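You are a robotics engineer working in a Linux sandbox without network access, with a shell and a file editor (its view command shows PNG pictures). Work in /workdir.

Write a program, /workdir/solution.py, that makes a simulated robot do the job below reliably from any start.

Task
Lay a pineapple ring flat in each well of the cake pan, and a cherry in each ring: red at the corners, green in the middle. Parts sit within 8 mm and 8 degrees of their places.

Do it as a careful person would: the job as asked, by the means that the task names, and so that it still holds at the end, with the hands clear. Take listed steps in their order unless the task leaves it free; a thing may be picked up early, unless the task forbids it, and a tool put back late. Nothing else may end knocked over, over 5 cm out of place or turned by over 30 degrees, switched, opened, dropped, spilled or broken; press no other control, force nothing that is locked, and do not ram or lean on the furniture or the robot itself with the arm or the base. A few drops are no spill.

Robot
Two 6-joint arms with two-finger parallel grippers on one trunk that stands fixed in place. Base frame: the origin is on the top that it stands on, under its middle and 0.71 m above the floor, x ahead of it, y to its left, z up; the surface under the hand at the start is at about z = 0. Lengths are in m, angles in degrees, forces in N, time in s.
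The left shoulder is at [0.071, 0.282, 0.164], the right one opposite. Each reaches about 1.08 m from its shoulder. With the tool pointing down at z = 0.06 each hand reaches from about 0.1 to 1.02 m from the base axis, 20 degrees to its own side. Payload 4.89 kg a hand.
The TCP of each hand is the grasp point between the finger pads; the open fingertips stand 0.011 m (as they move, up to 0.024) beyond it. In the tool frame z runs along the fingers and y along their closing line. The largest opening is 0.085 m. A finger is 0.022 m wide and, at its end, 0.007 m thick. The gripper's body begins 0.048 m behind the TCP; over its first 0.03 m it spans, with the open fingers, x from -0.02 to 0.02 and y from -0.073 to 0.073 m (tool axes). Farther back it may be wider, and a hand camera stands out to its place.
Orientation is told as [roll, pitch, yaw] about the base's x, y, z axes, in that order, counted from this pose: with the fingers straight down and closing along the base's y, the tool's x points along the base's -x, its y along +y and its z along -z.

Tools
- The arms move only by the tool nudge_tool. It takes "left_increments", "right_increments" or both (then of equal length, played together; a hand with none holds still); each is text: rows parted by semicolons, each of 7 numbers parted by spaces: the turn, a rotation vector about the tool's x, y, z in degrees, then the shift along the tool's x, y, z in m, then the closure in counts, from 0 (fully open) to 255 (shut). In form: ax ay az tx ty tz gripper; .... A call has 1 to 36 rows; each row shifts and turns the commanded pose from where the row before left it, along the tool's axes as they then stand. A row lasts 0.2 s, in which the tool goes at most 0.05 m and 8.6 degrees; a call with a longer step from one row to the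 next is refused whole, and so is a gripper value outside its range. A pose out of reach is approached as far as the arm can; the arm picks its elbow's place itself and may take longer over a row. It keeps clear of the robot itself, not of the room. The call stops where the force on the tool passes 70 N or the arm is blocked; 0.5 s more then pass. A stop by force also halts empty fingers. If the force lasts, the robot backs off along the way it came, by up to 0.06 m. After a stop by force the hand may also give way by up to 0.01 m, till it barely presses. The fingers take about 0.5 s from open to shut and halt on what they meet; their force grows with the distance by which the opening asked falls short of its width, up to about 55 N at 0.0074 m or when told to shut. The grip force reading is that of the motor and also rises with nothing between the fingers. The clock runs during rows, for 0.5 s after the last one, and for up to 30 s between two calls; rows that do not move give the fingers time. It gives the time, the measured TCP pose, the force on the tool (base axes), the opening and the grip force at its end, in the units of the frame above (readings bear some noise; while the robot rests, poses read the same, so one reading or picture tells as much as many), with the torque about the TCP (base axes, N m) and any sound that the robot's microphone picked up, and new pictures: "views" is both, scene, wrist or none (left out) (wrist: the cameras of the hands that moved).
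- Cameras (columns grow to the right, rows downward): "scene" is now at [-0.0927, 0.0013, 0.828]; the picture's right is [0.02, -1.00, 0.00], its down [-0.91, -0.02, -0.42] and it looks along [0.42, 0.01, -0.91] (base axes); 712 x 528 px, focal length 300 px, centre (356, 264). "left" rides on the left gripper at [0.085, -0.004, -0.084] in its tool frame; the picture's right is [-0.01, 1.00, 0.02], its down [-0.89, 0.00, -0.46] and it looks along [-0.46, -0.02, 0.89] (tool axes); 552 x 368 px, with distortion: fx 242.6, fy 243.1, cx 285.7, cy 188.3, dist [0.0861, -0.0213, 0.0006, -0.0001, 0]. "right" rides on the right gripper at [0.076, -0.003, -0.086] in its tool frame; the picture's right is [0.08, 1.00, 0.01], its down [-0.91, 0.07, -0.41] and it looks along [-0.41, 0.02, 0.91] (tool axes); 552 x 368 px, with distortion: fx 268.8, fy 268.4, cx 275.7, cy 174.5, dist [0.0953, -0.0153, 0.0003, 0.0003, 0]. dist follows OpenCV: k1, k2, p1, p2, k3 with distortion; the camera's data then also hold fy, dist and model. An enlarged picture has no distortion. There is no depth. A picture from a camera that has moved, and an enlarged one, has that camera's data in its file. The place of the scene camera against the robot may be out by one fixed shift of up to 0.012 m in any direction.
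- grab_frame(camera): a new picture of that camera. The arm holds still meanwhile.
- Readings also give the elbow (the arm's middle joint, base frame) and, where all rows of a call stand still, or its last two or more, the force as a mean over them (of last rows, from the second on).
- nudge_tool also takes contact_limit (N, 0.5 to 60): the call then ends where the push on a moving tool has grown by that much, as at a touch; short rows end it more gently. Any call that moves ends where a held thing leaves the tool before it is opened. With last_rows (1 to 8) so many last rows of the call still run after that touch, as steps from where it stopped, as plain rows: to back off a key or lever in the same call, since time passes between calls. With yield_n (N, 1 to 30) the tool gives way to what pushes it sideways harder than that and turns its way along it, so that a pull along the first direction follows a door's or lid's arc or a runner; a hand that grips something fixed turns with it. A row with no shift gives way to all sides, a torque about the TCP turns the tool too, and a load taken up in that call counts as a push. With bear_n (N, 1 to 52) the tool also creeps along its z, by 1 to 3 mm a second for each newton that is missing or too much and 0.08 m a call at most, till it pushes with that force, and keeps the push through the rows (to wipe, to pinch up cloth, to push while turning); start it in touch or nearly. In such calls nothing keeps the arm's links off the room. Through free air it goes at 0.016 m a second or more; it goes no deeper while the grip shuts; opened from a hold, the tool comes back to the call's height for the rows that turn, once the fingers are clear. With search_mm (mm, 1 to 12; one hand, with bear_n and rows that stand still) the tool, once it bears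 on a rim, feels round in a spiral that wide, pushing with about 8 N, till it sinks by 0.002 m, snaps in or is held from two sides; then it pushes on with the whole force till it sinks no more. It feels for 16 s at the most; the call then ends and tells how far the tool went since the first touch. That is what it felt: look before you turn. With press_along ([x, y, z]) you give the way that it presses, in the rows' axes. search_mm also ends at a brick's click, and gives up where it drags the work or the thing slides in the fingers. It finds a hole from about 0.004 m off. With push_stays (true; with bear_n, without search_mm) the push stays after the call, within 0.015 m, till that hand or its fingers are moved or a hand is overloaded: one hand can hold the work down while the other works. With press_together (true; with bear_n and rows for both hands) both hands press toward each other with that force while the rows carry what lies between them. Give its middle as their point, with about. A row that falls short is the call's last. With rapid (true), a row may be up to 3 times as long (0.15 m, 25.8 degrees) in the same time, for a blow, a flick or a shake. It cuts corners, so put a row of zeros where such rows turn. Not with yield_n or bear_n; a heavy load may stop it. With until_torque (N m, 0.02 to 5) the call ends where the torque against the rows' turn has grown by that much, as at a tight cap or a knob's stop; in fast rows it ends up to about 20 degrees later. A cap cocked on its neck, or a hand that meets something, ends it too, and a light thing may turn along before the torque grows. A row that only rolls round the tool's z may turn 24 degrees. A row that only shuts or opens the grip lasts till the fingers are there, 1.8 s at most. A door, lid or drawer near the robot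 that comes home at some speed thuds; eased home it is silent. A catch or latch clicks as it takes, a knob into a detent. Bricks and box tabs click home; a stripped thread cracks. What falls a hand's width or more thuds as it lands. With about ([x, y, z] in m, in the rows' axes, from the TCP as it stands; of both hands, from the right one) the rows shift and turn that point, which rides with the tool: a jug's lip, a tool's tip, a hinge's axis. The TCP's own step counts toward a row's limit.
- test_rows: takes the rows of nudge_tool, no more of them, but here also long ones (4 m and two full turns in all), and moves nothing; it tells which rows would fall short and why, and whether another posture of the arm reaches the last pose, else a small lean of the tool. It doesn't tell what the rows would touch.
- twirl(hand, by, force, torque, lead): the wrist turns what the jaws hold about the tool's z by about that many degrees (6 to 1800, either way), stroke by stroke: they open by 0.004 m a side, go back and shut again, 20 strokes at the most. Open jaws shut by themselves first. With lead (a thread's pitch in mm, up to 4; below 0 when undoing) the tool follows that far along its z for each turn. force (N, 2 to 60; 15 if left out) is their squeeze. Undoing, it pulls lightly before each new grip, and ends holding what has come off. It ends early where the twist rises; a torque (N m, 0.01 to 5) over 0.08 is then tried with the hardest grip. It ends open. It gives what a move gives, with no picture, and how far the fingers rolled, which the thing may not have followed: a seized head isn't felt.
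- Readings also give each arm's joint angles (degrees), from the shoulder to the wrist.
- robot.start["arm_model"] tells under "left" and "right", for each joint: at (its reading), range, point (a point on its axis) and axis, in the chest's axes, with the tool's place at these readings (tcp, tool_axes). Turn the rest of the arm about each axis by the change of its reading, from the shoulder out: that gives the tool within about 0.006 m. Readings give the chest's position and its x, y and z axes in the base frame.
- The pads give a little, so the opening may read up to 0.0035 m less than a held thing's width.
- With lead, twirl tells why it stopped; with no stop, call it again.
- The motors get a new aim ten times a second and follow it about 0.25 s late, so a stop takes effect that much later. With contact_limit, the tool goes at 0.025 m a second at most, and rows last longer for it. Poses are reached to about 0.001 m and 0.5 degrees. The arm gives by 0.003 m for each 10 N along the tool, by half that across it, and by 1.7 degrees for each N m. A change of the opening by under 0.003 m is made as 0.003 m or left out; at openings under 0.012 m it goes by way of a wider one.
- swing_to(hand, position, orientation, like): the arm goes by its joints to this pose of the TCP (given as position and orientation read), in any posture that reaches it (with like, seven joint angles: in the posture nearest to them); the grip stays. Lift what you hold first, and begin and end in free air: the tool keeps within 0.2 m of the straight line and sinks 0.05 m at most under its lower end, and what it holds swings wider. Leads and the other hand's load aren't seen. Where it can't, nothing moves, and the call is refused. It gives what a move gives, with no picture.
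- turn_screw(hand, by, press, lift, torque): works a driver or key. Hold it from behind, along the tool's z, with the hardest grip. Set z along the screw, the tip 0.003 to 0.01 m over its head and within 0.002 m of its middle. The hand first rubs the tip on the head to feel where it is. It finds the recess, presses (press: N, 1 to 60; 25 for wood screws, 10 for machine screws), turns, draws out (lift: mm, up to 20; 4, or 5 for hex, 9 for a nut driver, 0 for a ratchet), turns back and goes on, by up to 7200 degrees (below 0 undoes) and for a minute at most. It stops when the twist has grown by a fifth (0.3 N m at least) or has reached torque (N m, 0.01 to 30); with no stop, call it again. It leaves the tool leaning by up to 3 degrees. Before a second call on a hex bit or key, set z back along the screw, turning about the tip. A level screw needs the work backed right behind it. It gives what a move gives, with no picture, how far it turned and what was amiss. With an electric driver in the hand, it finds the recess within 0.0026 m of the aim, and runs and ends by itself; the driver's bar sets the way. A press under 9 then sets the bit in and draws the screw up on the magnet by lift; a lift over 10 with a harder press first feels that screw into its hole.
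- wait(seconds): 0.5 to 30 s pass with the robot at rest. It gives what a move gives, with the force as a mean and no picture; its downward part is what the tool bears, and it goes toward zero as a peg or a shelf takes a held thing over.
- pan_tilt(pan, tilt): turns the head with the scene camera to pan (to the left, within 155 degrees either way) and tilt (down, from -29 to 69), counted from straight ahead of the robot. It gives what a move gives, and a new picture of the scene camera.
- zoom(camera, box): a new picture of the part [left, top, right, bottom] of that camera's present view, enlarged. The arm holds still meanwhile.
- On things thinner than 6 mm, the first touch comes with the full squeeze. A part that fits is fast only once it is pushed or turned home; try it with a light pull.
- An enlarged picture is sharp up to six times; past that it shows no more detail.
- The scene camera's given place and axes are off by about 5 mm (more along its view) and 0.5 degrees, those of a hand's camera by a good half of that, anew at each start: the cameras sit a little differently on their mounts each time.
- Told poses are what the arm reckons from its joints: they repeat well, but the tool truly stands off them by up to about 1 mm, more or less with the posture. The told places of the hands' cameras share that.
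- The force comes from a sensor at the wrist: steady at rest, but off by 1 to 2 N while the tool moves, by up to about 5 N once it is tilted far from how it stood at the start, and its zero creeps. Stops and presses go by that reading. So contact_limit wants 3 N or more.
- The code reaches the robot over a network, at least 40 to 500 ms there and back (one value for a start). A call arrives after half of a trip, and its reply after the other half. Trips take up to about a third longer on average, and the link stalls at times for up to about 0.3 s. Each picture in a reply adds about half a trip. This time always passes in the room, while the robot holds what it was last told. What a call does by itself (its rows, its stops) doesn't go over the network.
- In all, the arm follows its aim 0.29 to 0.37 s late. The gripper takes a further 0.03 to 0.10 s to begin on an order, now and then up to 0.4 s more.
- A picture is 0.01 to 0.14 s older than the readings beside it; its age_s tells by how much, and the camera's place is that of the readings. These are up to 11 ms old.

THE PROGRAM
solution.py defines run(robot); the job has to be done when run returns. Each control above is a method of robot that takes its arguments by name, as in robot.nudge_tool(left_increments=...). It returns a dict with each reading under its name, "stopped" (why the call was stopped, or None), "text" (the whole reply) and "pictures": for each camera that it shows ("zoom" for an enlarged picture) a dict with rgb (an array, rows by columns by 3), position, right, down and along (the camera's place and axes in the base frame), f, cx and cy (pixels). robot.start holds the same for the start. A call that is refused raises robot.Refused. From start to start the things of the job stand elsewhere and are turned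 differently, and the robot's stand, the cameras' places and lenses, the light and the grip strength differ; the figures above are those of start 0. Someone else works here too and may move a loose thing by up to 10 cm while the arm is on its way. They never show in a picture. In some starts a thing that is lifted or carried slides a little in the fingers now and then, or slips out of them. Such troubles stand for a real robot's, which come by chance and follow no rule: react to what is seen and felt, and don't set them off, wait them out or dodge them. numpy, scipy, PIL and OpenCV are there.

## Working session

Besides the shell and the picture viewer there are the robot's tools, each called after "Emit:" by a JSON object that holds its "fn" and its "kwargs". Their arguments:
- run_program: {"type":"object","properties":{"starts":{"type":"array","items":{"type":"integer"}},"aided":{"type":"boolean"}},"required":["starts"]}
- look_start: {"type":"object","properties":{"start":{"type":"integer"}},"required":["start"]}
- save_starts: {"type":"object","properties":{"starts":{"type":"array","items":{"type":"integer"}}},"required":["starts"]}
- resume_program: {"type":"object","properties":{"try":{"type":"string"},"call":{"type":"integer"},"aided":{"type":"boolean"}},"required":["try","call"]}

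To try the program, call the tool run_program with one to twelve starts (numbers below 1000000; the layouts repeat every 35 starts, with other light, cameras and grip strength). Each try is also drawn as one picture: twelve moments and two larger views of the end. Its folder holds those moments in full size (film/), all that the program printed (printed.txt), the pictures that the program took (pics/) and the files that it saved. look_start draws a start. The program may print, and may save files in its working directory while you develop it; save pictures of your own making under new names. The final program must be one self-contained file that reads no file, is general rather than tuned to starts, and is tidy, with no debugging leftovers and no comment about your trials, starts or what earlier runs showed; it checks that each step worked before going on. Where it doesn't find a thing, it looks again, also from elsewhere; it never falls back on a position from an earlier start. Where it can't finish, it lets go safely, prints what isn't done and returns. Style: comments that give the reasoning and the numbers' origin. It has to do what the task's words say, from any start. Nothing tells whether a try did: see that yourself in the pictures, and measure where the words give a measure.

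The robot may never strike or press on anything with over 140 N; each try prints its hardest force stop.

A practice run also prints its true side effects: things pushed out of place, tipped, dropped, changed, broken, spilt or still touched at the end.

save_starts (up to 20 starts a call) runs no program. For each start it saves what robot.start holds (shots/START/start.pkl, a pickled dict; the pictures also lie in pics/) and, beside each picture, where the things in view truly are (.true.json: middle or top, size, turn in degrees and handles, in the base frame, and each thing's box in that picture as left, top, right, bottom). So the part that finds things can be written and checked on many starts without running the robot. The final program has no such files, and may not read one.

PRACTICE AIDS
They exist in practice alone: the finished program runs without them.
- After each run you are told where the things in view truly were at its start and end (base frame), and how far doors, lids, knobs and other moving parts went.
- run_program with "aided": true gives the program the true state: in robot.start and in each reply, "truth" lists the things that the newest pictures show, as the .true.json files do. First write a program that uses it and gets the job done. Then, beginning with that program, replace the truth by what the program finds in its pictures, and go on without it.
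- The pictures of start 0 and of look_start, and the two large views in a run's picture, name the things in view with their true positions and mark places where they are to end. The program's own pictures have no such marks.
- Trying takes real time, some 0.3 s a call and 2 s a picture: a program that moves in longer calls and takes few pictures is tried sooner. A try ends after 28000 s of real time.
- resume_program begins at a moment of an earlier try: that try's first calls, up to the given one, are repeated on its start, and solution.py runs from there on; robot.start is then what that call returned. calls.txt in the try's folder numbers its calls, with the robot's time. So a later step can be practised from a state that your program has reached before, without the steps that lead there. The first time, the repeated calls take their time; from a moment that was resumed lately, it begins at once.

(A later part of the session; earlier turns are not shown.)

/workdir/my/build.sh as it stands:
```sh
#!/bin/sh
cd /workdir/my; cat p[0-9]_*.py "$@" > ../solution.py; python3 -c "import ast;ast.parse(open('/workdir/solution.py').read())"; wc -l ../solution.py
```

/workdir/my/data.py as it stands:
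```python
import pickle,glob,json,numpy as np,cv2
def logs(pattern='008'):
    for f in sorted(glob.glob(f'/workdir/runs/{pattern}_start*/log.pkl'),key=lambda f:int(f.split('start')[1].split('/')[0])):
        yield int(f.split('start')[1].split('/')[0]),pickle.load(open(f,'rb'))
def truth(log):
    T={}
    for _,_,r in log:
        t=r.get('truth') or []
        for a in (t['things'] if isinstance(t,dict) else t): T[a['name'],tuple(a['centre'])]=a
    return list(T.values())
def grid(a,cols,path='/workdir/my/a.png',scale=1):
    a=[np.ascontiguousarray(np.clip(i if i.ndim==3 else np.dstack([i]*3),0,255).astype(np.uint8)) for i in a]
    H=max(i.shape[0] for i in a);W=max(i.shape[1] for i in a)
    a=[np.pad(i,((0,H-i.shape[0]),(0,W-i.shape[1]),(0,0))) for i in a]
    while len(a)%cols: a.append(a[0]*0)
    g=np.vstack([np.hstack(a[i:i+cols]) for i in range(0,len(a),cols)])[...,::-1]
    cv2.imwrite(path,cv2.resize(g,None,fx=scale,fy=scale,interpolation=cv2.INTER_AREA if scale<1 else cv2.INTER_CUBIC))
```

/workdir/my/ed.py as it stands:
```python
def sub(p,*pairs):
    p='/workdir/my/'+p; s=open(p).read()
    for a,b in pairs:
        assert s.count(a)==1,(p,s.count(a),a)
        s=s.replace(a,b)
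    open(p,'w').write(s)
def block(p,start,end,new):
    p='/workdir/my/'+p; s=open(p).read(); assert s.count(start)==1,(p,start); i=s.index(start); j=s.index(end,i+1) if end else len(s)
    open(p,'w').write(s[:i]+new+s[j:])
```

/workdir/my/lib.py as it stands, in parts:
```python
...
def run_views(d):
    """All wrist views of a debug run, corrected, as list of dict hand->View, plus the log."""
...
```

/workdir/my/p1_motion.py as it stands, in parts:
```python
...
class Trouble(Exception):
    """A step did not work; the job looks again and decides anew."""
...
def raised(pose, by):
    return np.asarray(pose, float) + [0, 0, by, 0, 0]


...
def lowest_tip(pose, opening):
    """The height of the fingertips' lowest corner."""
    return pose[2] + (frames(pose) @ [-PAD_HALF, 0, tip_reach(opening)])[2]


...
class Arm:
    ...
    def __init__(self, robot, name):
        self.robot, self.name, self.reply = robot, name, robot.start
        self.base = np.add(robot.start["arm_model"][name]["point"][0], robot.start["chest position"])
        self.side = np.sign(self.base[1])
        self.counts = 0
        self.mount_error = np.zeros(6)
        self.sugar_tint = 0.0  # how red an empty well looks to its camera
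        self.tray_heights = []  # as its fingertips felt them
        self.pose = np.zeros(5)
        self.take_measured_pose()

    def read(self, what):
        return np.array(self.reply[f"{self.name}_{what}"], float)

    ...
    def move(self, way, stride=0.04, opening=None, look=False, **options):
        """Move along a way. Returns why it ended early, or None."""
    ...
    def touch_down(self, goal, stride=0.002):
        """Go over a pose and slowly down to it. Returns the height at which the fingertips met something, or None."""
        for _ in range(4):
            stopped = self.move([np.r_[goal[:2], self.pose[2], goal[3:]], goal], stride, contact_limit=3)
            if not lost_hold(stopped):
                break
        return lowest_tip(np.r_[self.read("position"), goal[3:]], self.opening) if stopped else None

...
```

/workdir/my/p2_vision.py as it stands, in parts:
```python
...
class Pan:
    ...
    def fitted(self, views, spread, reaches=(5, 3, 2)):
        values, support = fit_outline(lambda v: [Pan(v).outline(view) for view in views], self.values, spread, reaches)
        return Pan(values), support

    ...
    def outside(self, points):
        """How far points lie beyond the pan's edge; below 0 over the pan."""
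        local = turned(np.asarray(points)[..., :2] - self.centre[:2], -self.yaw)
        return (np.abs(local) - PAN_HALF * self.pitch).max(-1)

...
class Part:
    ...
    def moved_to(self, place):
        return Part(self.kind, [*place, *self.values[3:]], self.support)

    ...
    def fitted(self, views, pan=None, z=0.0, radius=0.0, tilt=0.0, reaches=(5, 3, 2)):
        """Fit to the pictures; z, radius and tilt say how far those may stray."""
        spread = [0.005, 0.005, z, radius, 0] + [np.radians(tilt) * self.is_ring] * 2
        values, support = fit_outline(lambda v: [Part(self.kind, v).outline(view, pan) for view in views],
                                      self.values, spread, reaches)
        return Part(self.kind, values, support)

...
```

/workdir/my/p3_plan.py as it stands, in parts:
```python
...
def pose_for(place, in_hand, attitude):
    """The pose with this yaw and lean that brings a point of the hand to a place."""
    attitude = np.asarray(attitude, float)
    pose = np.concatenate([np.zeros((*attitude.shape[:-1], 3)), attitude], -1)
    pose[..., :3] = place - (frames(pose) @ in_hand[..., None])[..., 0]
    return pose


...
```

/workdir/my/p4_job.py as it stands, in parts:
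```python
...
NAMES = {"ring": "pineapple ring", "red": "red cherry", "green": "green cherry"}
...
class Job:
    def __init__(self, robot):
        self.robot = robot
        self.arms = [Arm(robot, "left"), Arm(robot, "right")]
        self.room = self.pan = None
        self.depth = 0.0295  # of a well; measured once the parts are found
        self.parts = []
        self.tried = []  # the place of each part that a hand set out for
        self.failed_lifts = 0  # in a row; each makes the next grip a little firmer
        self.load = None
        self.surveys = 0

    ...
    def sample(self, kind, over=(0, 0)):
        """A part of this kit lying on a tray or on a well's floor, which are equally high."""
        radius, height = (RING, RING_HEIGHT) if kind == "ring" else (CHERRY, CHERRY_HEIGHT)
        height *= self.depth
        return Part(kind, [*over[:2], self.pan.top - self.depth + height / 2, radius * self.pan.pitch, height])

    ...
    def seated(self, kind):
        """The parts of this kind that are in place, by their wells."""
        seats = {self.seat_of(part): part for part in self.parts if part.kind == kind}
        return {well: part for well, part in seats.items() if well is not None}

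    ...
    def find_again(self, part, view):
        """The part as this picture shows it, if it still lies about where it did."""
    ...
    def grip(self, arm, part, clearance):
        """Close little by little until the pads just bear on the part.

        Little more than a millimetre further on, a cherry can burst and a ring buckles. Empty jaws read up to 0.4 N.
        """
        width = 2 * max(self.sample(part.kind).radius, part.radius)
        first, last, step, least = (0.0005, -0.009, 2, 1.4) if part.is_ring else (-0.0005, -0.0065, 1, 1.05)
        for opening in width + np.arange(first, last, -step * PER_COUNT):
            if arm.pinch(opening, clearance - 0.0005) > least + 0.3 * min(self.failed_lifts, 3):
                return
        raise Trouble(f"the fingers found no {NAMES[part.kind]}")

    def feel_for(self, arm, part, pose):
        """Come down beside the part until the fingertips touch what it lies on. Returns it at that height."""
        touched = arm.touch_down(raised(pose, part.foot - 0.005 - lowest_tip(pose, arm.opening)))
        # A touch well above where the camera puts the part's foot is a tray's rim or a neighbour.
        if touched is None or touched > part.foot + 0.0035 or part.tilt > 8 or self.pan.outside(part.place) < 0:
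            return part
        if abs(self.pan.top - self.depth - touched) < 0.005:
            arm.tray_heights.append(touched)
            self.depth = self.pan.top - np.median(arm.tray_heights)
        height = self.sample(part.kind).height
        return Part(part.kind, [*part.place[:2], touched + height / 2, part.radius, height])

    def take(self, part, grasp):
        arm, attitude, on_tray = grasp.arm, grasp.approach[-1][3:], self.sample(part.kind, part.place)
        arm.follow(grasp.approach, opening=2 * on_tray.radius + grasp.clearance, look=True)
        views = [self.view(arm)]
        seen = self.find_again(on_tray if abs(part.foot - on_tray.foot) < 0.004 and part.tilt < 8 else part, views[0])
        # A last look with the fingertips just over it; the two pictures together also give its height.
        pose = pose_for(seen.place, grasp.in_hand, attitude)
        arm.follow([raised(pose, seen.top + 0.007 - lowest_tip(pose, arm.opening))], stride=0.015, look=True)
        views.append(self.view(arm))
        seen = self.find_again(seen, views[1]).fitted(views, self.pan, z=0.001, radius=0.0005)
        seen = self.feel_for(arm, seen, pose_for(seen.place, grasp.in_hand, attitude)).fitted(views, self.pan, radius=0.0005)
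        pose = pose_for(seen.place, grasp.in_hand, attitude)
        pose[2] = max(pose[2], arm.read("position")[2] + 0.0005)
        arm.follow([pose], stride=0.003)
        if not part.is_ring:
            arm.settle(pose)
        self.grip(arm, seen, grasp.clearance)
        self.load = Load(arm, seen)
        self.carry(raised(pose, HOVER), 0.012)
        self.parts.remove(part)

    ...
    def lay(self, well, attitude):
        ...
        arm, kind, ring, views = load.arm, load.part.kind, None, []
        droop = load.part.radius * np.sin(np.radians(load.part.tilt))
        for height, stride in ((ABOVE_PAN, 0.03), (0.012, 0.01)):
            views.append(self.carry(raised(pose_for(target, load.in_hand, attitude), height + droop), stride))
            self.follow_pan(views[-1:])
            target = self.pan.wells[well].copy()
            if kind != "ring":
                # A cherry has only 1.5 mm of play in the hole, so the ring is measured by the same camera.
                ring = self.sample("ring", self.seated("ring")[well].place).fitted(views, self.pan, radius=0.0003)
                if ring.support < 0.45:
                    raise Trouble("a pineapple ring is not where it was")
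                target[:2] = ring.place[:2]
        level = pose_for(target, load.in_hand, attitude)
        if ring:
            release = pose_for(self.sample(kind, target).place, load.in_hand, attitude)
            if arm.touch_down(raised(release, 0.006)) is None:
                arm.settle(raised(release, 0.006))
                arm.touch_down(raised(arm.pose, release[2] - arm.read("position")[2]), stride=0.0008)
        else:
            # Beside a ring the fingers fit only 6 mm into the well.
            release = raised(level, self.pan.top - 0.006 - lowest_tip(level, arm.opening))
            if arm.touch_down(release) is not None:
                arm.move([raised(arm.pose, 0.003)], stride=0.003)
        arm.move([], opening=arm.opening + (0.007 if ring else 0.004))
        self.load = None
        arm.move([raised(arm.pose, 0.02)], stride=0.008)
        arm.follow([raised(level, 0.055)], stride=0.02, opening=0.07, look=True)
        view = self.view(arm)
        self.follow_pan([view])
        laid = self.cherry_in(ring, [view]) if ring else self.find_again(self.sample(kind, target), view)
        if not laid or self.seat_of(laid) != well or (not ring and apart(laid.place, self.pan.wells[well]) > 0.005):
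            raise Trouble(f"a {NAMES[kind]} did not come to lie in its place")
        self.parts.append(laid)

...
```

View /workdir/my/a.png

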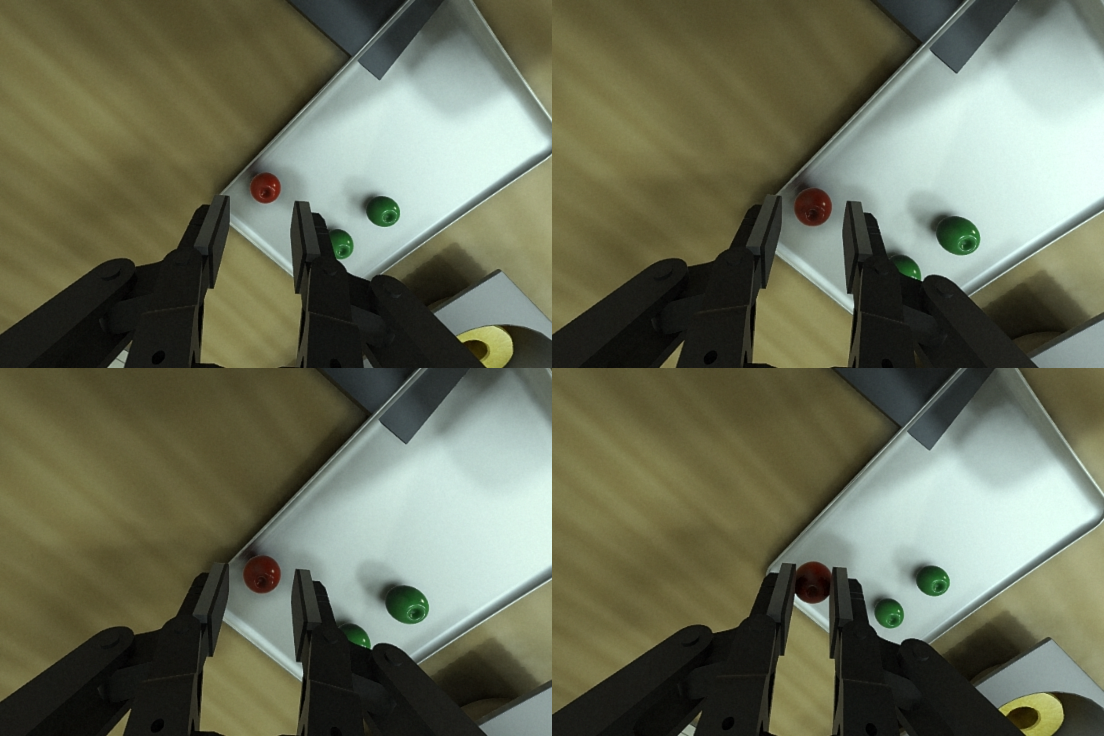

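```bash
cd /workdir/my; cat > t.py <<'E'
import glob,re
for f in sorted(glob.glob('/workdir/runs/019_*/dbg.txt')+glob.glob('/workdir/runs/022_*/dbg.txt')):
    L=open(f).read().split('\n'); out=[]; st=0; arm=''
    for l in L:
        m=re.search(r'stock depth ([\d.]+) pan \[[-\d.]+, [-\d.]+, ([-\d.]+)',l)
        if m and not out: out.append('cam %.1f'%(float(m[2])-float(m[1])))
        m=re.search(r'PLAN (\w+) well \d (\w)',l)
        if m: st=1; arm=m[2]+m[1][:2]
        m=re.search(r'  touch (\S+) .*lean ([-\d.]+)',l)
        if m and st: out.append(f'{arm[0] if arm[1:]=="ri" else arm[0].upper()}{m[1]}'); st=0
    print(f.split('/')[-2],' '.join(out))
E
python3 t.py; grep -A12 "stock" ../runs/022_start153/dbg.txt | head -30 | cut -c1-150; cat ../runs/022_start153/printed.txt
```

```text
019_start141 cam -3.3 l-2.2 l-2.4 l-2.4 l-2.4 l-2.4 l-2.3 R-2.1 R1.7 R-2.1 R-2.2 R1.9 R-2.1
019_start144 cam -1.4 l-0.3 l-0.2 l-0.3 l-0.1 l-0.0 l-0.2 R-0.4 R-0.2 R-0.3 R0.1 R-0.6 R-0.3 R-0.2
019_start145 cam -3.0 l-4.0 l-4.1 l-4.1 l-4.0 l-4.1 l-3.8 R-3.6 R-3.7 RNone R-3.6 R-3.7 R-3.7 RNone R-3.6
019_start146 cam -2.0 l0.1 l0.3 l0.3 l0.6 l0.3 l0.3 R0.7 R0.8 R0.6 R0.8 R0.7 R0.5 R3.5 R0.7
019_start148 cam -4.8 l-3.0 l-2.7 l-2.6 l-3.0 l-2.9 l-2.8 R0.5 R-3.0 R-2.8 R0.8 R-2.9 R-3.2 R-3.0
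019_start150 cam 2.0 l0.8 l0.8 l0.6 lNone l0.9 lNone R0.9 R0.8 R1.0 R1.0 R1.1 R1.0
019_start151 cam -1.8 lNone lNone lNone lNone lNone l-3.9 R-4.4 L-4.0 R-4.3 R-4.3 R-4.4 R-4.3 R-4.4
019_start152 cam -3.7 l-3.2 lNone lNone l-3.6 l-3.4 l-3.4 R-3.7 R-3.9 R-3.8 R-3.8 R-1.3 R-2.1
019_start153 cam -1.2 l-0.9 l-0.8 l-1.2 l-1.0 l-1.2 l-1.1 R-1.0 R-1.1 R-1.4 R-1.2 R-1.1 R-1.1 R-1.4
019_start154 cam -0.6 l0.2 l0.2 l0.1 lNone l0.1 l0.3 R3.9 R0.3 R0.4 R0.2 R3.8 R0.3
019_start155 cam -1.6 l-1.4 l-1.0 l-1.1 l-1.0 l-1.3 l-1.2 R-1.6 R-1.4 R-1.5 R-1.5 R-1.2 R-1.3
019_start156 cam 2.3 l4.1 l4.2 l3.8 l4.3 l4.0 l4.1 R3.5 R3.6 R3.5 R3.5 R3.5 R3.7
022_start144 cam -1.2 l-0.1 l-0.2 l-0.3 l0.0 l-0.3 l-0.3 R-0.3 R-0.1 R-0.2 R0.6 R-0.3 R-0.3
022_start146 cam -2.8 l-0.1 l0.7 l0.5 l0.4 l0.0 l0.3 R0.6 R0.6 R0.6 R0.5 R0.6 R0.4
022_start153 cam -0.9 l-1.2 l-1.0 l-1.1 l-0.9 l-1.3 l-0.8 R-1.1 R-1.1 R-1.4 R-1.4 R-1.3 R-1.3
022_start157 cam -1.4 l-1.9 l-1.8 l-2.0 l-1.9 l-2.2 l-1.8 R-2.0 R-1.8 R-1.8 R-1.8 R-2.2 R-1.6
022_start158 cam 2.1 l-1.2 l-1.1 l-1.0 l-1.3 l-0.7 lNone l-0.7 R-1.6 R-1.5 R-1.7 RNone R-1.6 R-1.6 R-1.5 R-1.3
022_start160 cam -2.2 l-4.7 l-4.7 l-4.6 l-4.8 l-4.7 l-5.0 R-5.3 R-5.3 R-5.3 R-5.2 R-5.1 R-5.3
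022_start161 cam -1.3 l-0.9 l-0.8 l-1.0 l-1.0 l-0.8 l-1.0 R-0.8 R-1.1 R-1.1 R1.5 R1.6 R2.0 R2.2 R2.1 R-1.1 R-1.0
022_start162 cam 3.7 l2.9 l3.2 l2.9 l3.2 lNone lNone lNone l3.1 R2.5 R2.5 R2.6 R2.7 R2.5 R2.6 R2.7
022_start163 cam -0.3 l0.0 l0.0 l-0.1 l-0.3 l0.1 l-0.0 R-0.7 R-0.4 R-0.8 R-0.8 R1.7 R-0.7 R-0.8
022_start164 cam -6.4 l-4.6 l-4.6 l-4.5 l-4.7 l-4.7 l-4.7 l-4.6 R-4.9 R-4.8 R-4.8 R-5.0 R-4.9 R-4.9
  84.1 stock depth 27.2 pan [313.5, -145.9, 26.3] yaw79.1 pitch87.6 err [0.5, 0.1, -0.7] [0.628, 0.694, 0.475] 
        ring [380.9, 186.5, 5.6] r27.0 h13.1 tilt0.0 s0.67 err [1.9, -0.5, -0.4] ttilt 0 seat None 
        ring [466.2, 175.9, 6.7] r26.8 h13.1 tilt0.0 s0.73 err [1.2, -1.1, 0.7] ttilt 0 seat None 
        ring [391.8, 271.5, 4.2] r26.9 h13.1 tilt0.0 s0.82 err [2.8, -0.5, -1.8] ttilt 0 seat None 
        ring [477.2, 261.0, 6.2] r26.8 h13.1 tilt0.0 s0.77 err [2.2, -1.0, 0.2] ttilt 0 seat None 
        ring [306.0, 279.6, 6.5] r26.3 h13.1 tilt0.0 s0.71 err [3.0, -2.4, 0.5] ttilt 0 seat None 
        red [330.6, -414.5, 6.1] r8.9 h19.2 tilt0.0 s0.99 err [1.6, -0.5, -2.9] ttilt 0 seat None 
        red [281.4, -419.2, 6.8] r8.8 h19.2 tilt0.0 s0.91 err [2.4, -1.2, -2.2] ttilt 0 seat None 
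        red [233.9, -411.1, 8.7] r8.7 h19.2 tilt0.0 s0.94 err [1.9, 0.9, -0.3] ttilt 0 seat None 
        red [197.4, -374.0, 8.1] r8.7 h19.2 tilt0.0 s0.88 err [-34.6, 38.0, -0.9] ttilt 0 seat None 
        green [307.0, -393.0, 6.6] r8.9 h19.2 tilt0.0 s0.97 err [2.0, -1.0, -2.4] ttilt 0 seat None 
        green [245.5, -372.2, 8.9] r8.9 h19.2 tilt0.0 s0.92 err [1.5, 0.8, -0.1] ttilt 0 seat None
  84.1 PLAN ring well 1 left take [0.381, 0.186, 0.07, -45.0, 10.0] lay [-45.0, 10.0] aside -3.0 clr 10.0 tests 13
--
 350.8 stock depth 27.4 pan [313.9, -146.0, 26.3] yaw78.7 pitch87.6 err [0.9, -0.0, -0.7] [0.625, 0.697, 0.478] 
        ring [288.0, -50.0, 6.7] r26.4 h12.2 tilt0.0 s1.00 err [1.0, -0.0, 0.7] ttilt 0 seat 5 
        ring [356.6, -154.6, 7.3] r26.5 h12.2 tilt0.0 s1.00 err [0.6, -0.6, 1.3] ttilt 0 seat 2 
        ring [340.1, -241.4, 7.7] r26.5 h12.2 tilt0.0 s1.00 err [0.1, 0.6, 1.7] ttilt 0 seat 0 
        ring [270.6, -138.5, 7.5] r26.3 h12.2 tilt0.0 s0.97 err [0.6, 0.5, 1.5] ttilt 0 seat 3 
        ring [252.7, -223.0, 8.0] r26.4 h12.2 tilt0.0 s0.94 err [0.7, 1.0, 2.0] ttilt 0 seat 1 
        ring [294.3, 195.3, 8.1] r27.1 h12.2 tilt0.0 s0.57 err [1.3, -1.7, 2.1] ttilt 0 seat None 
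        red [281.5, -418.9, 7.8] r8.8 h17.8 tilt0.0 s0.86 err [2.5, -0.9, -1.2] ttilt 0 seat None 
        red [330.7, -413.7, 8.3] r8.8 h17.8 tilt0.0 s0.94 err [1.7, 0.3, -0.7] ttilt 0 seat None 
        red [197.2, -374.2, 7.3] r8.8 h17.8 tilt0.0 s0.88 err [1.2, 0.8, -1.7] ttilt 0 seat None 
        red [233.6, -411.6, 6.7] r8.7 h17.8 tilt0.0 s0.86 err [1.6, 0.4, -2.3] ttilt 0 seat None 
        green [307.1, -392.7, 8.1] r8.9 h17.8 tilt0.0 s0.90 err [2.1, -0.7, -0.9] ttilt 0 seat None 
        green [245.2, -372.4, 7.5] r8.9 h17.8 tilt0.0 s0.92 err [1.2, 0.6, -1.5] ttilt 0 seat None
Looking again: a pineapple ring is missing
Done: each well holds its ring and its cherry.
```

```bash
cd /workdir/my; cat > t.py <<'E'
from lib import *
D,get=run_views('022_start158')
ims=[get(i).picture['rgb'] for i in (108,109,)]
D,get=run_views('022_start163')
ims+=[get(i).picture['rgb'] for i in (86,87)]
grid(ims,2)
E
python3 t.py; grep -A25 "886.5   held" ../runs/022_start158/dbg.txt | cut -c1-170;  grep -A14 "1012.2   grip" ../runs/022_start158/dbg.txt | cut -c1-170
```

```text
 886.5   held pic 109 green [272.8, -69.5, 54.2] r10.8 h19.6 tilt0.0 s0.81 err [-0.2, -0.5, -0.8] ttilt 0 in hand [-11.5, -0.2, 28.7] F 1.9
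 886.5      pan s0.79 pan [287.3, -20.5, 28.6] yaw163.7 pitch102.0 err [-0.7, -0.5, -0.4]
 886.5 TROUBLE in lay pic 109 a pineapple ring is not where it was
 898.6   STOP stopped in row 29 (right hand): the force on the tool changed by as much as was asked; the commanded pose now lies on the row's line, as far along as the to
 898.6   touch 11.9 F [-0.1  3.   1.6] miss [1.2, 0.5, 0.0] lean 40.0 depth 30.2
 952.8      pan s0.88 pan [288.8, -20.2, 28.6] yaw163.7 pitch102.0 err [0.8, -0.2, -0.4]
 952.8 inspect pic 118 
        ring [303.9, 27.6, 7.8] r31.1 h13.4 tilt0.0 s1.00 err [0.9, -0.4, 1.8] ttilt 0 seat 2 
        ring [372.4, -99.0, 8.6] r31.1 h13.4 tilt0.0 s1.00 err [0.4, -1.0, 2.6] ttilt 0 seat 1 
        ring [400.4, 1.0, 8.4] r31.0 h13.4 tilt0.0 s0.99 err [0.4, -1.0, 2.4] ttilt 0 seat 0 
        ring [275.2, -69.9, 8.9] r30.9 h13.4 tilt0.0 s0.98 err [0.2, -0.9, 2.9] ttilt 0 seat 3 
        ring [178.4, -42.9, 9.1] r30.8 h13.4 tilt0.0 s0.92 err [0.4, 0.1, 3.1] ttilt 0 seat 5 
        ring [205.3, 56.0, 8.1] r30.9 h13.4 tilt0.0 s0.87 err [0.3, 0.0, 2.1] ttilt 0 seat 4 
        green [303.9, 27.6, 8.2] r10.9 h19.6 tilt0.0 s0.00 err [-0.1, -1.4, -0.8] ttilt 0 seat 2 
        red [372.4, -99.0, 8.2] r10.9 h19.6 tilt0.0 s0.00 err [0.4, -1.0, -0.8] ttilt 0 seat 1 
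        red [400.4, 1.0, 8.2] r10.9 h19.6 tilt0.0 s0.00 err [0.4, -1.0, -0.8] ttilt 0 seat 0 
        red [178.4, -42.9, 8.2] r10.9 h19.6 tilt0.0 s0.00 err [1.4, -1.9, -0.8] ttilt 0 seat 5 
        red [205.3, 56.0, 8.2] r10.9 h19.6 tilt0.0 s0.00 err [1.3, 0.0, -0.8] ttilt 0 seat 4
 952.8 stock depth 30.2 pan [288.8, -20.2, 28.6] yaw163.7 pitch102.0 err [0.8, -0.2, -0.4] [0.592, 0.727, 0.571] 
        ring [303.9, 27.6, 7.8] r31.1 h13.4 tilt0.0 s1.00 err [0.9, -0.4, 1.8] ttilt 0 seat 2 
        ring [372.4, -99.0, 8.6] r31.1 h13.4 tilt0.0 s1.00 err [0.4, -1.0, 2.6] ttilt 0 seat 1 
        ring [400.4, 1.0, 8.4] r31.0 h13.4 tilt0.0 s0.99 err [0.4, -1.0, 2.4] ttilt 0 seat 0 
        ring [275.2, -69.9, 8.9] r30.9 h13.4 tilt0.0 s0.98 err [0.2, -0.9, 2.9] ttilt 0 seat 3 
        ring [178.4, -42.9, 9.1] r30.8 h13.4 tilt0.0 s0.92 err [0.4, 0.1, 3.1] ttilt 0 seat 5 
        ring [205.3, 56.0, 8.1] r30.9 h13.4 tilt0.0 s0.87 err [0.3, 0.0, 2.1] ttilt 0 seat 4 
        green [303.9, 27.6, 8.2] r10.9 h19.6 tilt0.0 s0.00 err [-0.1, -1.4, -0.8] ttilt 0 seat 2 
1012.2   grip 0.0184 1.5 [-0.2  2.5  0. ] ['21.4:0.1', '21.1:0.1', '20.7:0.0', '20.4:0.1', '20.1:0.0', '19.7:0.0', '19.4:0.1', '19.1:0.1', '18.7:0.4', '18.4:0.0', '18.1:1
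1014.6   held pic 121 green [174.4, -391.2, 55.4] r10.8 h19.6 tilt0.0 s0.81 err [-0.6, -1.2, -0.6] ttilt 0 in hand [-10.2, -0.3, 29.5] F 1.4
1018.8   held pic 122 green [274.7, -68.4, 54.6] r10.8 h19.6 tilt0.0 s0.69 err [-0.3, -0.4, -0.4] ttilt 0 in hand [-10.8, 0.0, 29.0] F 1.6
1018.8      pan s0.84 pan [287.6, -20.4, 28.6] yaw163.8 pitch102.0 err [-0.4, -0.4, -0.4]
1020.6   held pic 123 green [271.4, -67.5, 40.3] r10.8 h19.6 tilt0.0 s0.88 err [-0.6, -0.5, -0.7] ttilt 0 in hand [-10.8, -0.6, 29.0] F 1.5
1020.6      pan s0.80 pan [287.7, -20.7, 28.6] yaw163.7 pitch102.0 err [-0.3, -0.7, -0.4]
1025.5   touch None F [0.1 2.8 1.7] miss [0.1, -0.4, 0.1] lean 40.0 depth 30.2
1025.5   settle miss [0.1, -0.4, 0.1]
1028.4   touch None F [-0.1  2.7  2.8] miss [0.3, -0.1, 0.7] lean 40.0 depth 30.2
1033.5      pan s0.86 pan [287.5, -20.3, 28.6] yaw163.9 pitch102.0 err [-0.5, -0.3, -0.4]
1033.5   laid green [271.9, -70.1, 8.2] r10.9 h19.6 tilt0.0 s0.00 err [-0.1, -1.1, -0.8] ttilt 0 off 1.7 seat 3
1055.7      pan s0.88 pan [288.7, -20.3, 28.6] yaw163.7 pitch102.0 err [0.7, -0.3, -0.4]
1055.7 inspect pic 128 
        ring [372.0, -98.9, 9.3] r31.0 h13.4 tilt0.0 s1.00 err [0.0, -0.9, 3.3] ttilt 0 seat 1 
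        ring [303.7, 27.5, 8.2] r31.0 h13.4 tilt0.0 s1.00 err [0.7, -0.5, 2.2] ttilt 0 seat 2 
```

View /workdir/my/a.png

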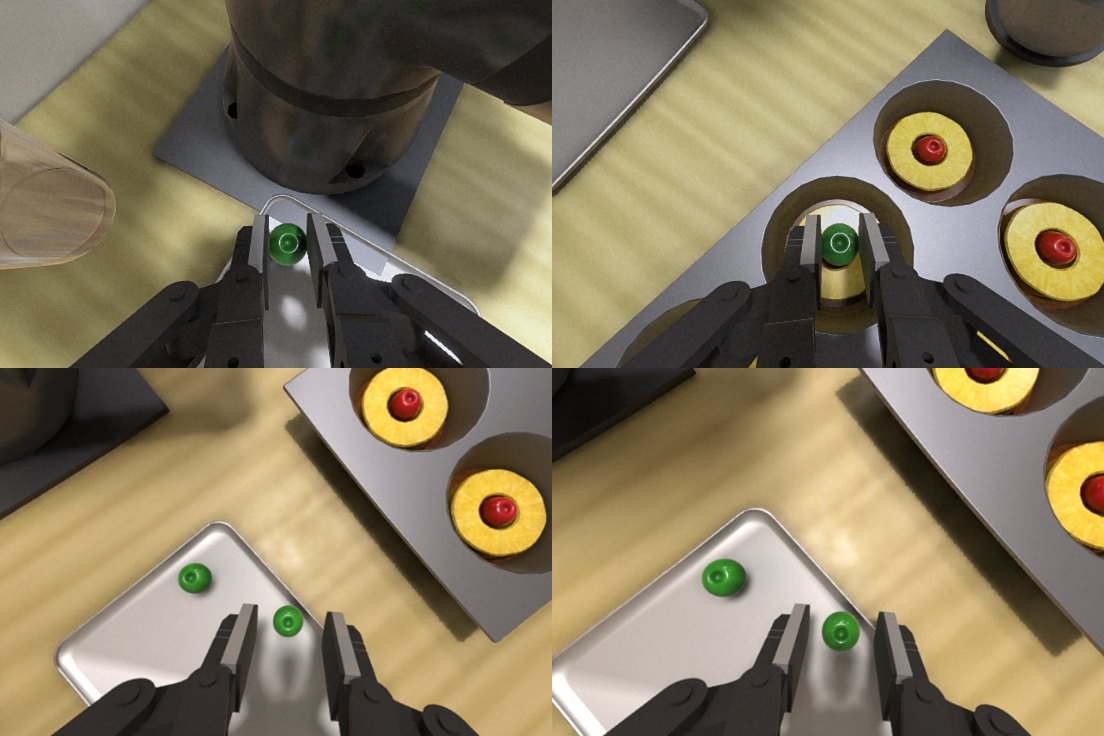

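```bash
cd /workdir/my; cat > t.py <<'E'
import glob,re
for f in sorted(glob.glob('/workdir/runs/019_*/dbg.txt')+glob.glob('/workdir/runs/022_*/dbg.txt')):
    L=open(f).read().split('\n'); out=[]; st=0; arm=''
    for l in L:
        m=re.search(r'PLAN (\w+) well \d (\w)',l)
        if m: st=0; arm=m[1][:2]
        if 'held pic' in l: st=1
        m=re.search(r'  touch (\S+) .*miss \[.*, ([-\d.]+)\] lean ([-\d.]+)',l)
        if m and st:
            if m[1]!='None' and (arm=='ri' or '022' in f): out.append(f'{arm}{st}:{m[2]}')
            st+=1
    print(f.split('/')[-2],' '.join(out))
from lib import *
D,get=run_views('022_start153')
grid([get(i,'left').picture['rgb'] for i in range(4)],2)
E
python3 t.py
```

```text
019_start141 
019_start144 
019_start145 
019_start146 
019_start148 
019_start150 
019_start151 
019_start152 
019_start153 ri1:0.2
019_start154 ri1:0.1
019_start155 
019_start156 
022_start144 ri1:0.2
022_start146 
022_start153 re2:0.3 gr2:1.2
022_start157 re2:0.9 re2:0.8
022_start158 gr1:0.0
022_start160 re2:0.7 re2:0.6
022_start161 re2:0.8
022_start162 re2:1.2 re2:0.8
022_start163 re2:1.9
022_start164 
```

View /workdir/my/a.png

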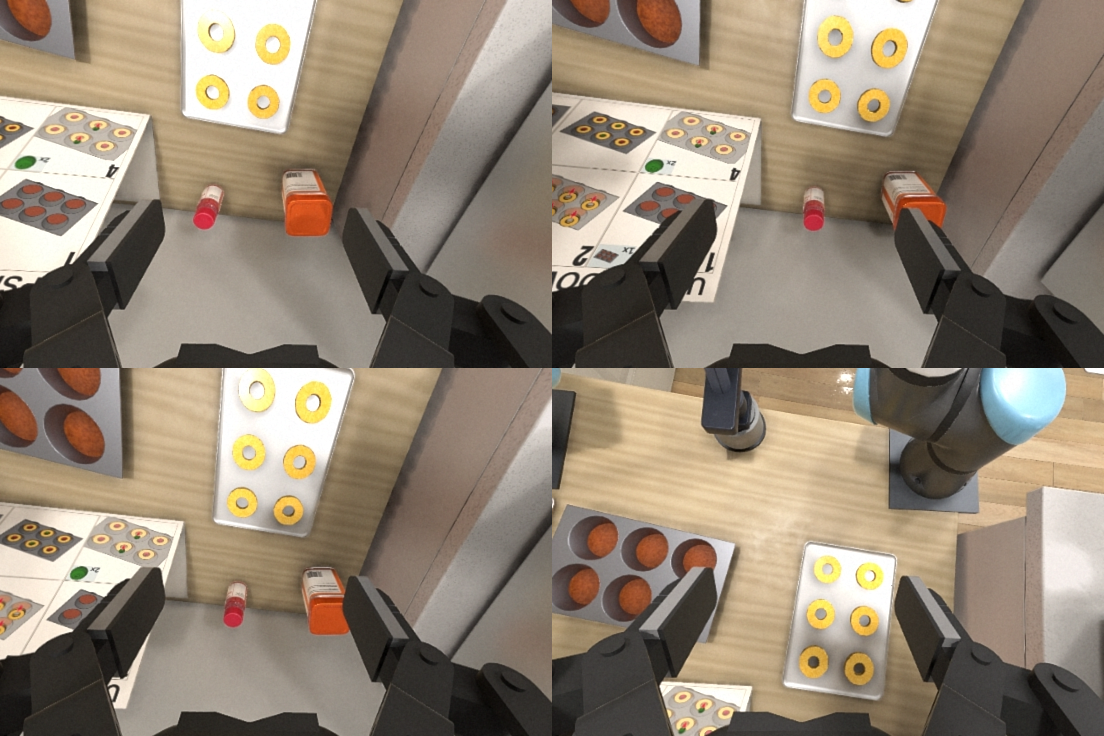

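```bash
cd /workdir/my
cat > e.py <<'E'
from ed import *
sub('p1_motion.py',("        self.tray_heights = []  # as its fingertips felt them\n",""))
sub('p4_job.py',
("        self.parts = []\n        self.tried","        self.tray_heights = []  # as the fingertips felt them\n        self.parts = []\n        self.tried"),
("""        touched = arm.touch_down(raised(pose, part.foot - 0.005 - lowest_tip(pose, arm.opening)))
        # A touch well above where the camera puts the part's foot is a tray's rim or a neighbour.
        if touched is None or touched > part.foot + 0.0035 or part.tilt > 8 or self.pan.outside(part.place) < 0:
            return part
        if abs(self.pan.top - self.depth - touched) < 0.005:
            arm.tray_heights.append(touched)
            self.depth = self.pan.top - np.median(arm.tray_heights)
""","""        touched = arm.touch_down(raised(pose, part.foot - 0.008 - lowest_tip(pose, arm.opening)))
        # The cameras tell the trays' height to 3.5 mm, earlier touches to 1 mm; a higher touch is on a tray's rim.
        if touched is None or touched > part.foot + (0.001 if len(self.tray_heights) > 2 else 0.0035):
            return part
        self.tray_heights.append(touched)
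        self.depth = self.pan.top - np.median(self.tray_heights)
"""),
("""        seen = self.find_again(on_tray if abs(part.foot - on_tray.foot) < 0.004 and part.tilt < 8 else part, views[0])
""","""        lies_low = part.foot < on_tray.foot + 0.007 and part.tilt < 8
        seen = self.find_again(on_tray if lies_low else part, views[0])
"""),
("""        seen = self.feel_for(arm, seen, pose_for(seen.place, grasp.in_hand, attitude)).fitted(views, self.pan, radius=0.0005)
""","""        if lies_low and self.pan.outside(seen.place) > 0:
            seen = seen.moved_to([*seen.place[:2], on_tray.place[2]])
            seen = self.feel_for(arm, seen, pose_for(seen.place, grasp.in_hand, attitude)).fitted(views, self.pan, radius=0.0005)
"""),
("(-0.0005, -0.0065, 1, 1.05)","(-0.0005, -0.006, 1, 1.05)"),
("""                ring = self.sample("ring", self.seated("ring")[well].place).fitted(views, self.pan, radius=0.0003)
                if ring.support < 0.45:
                    raise Trouble("a pineapple ring is not where it was")
                target[:2] = ring.place[:2]
""","""                # Where the hand hides too much of it, its place in the pan is known from the last look.
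                known = self.sample("ring", self.seated("ring")[well].place)
                ring = seen if (seen := known.fitted(views, self.pan, radius=0.0003)).support > 0.45 else known
                target[:2] = ring.place[:2]
"""),
("""            if arm.touch_down(release) is not None:
                arm.move([raised(arm.pose, 0.003)], stride=0.003)
""","""            arm.touch_down(release)
        if arm.read("position")[2] > release[2] + (0.008 if ring else 0.005):
            raise Trouble(f"something is in the way of a {NAMES[kind]}")
        if not ring and arm.reply["stopped"]:
            arm.move([raised(arm.pose, 0.003)], stride=0.003)  # so that the fingers have room to open
"""))
E
python3 e.py; ./build.sh zz_debug.py; cat zz_drop.py; ls ../runs | grep 018
```

```text
1382 ../solution.py
DROP=(.5,.45,7); SEED=1
018_start1
018_start10
018_start4
018_start5
018_start6
018_start8
```

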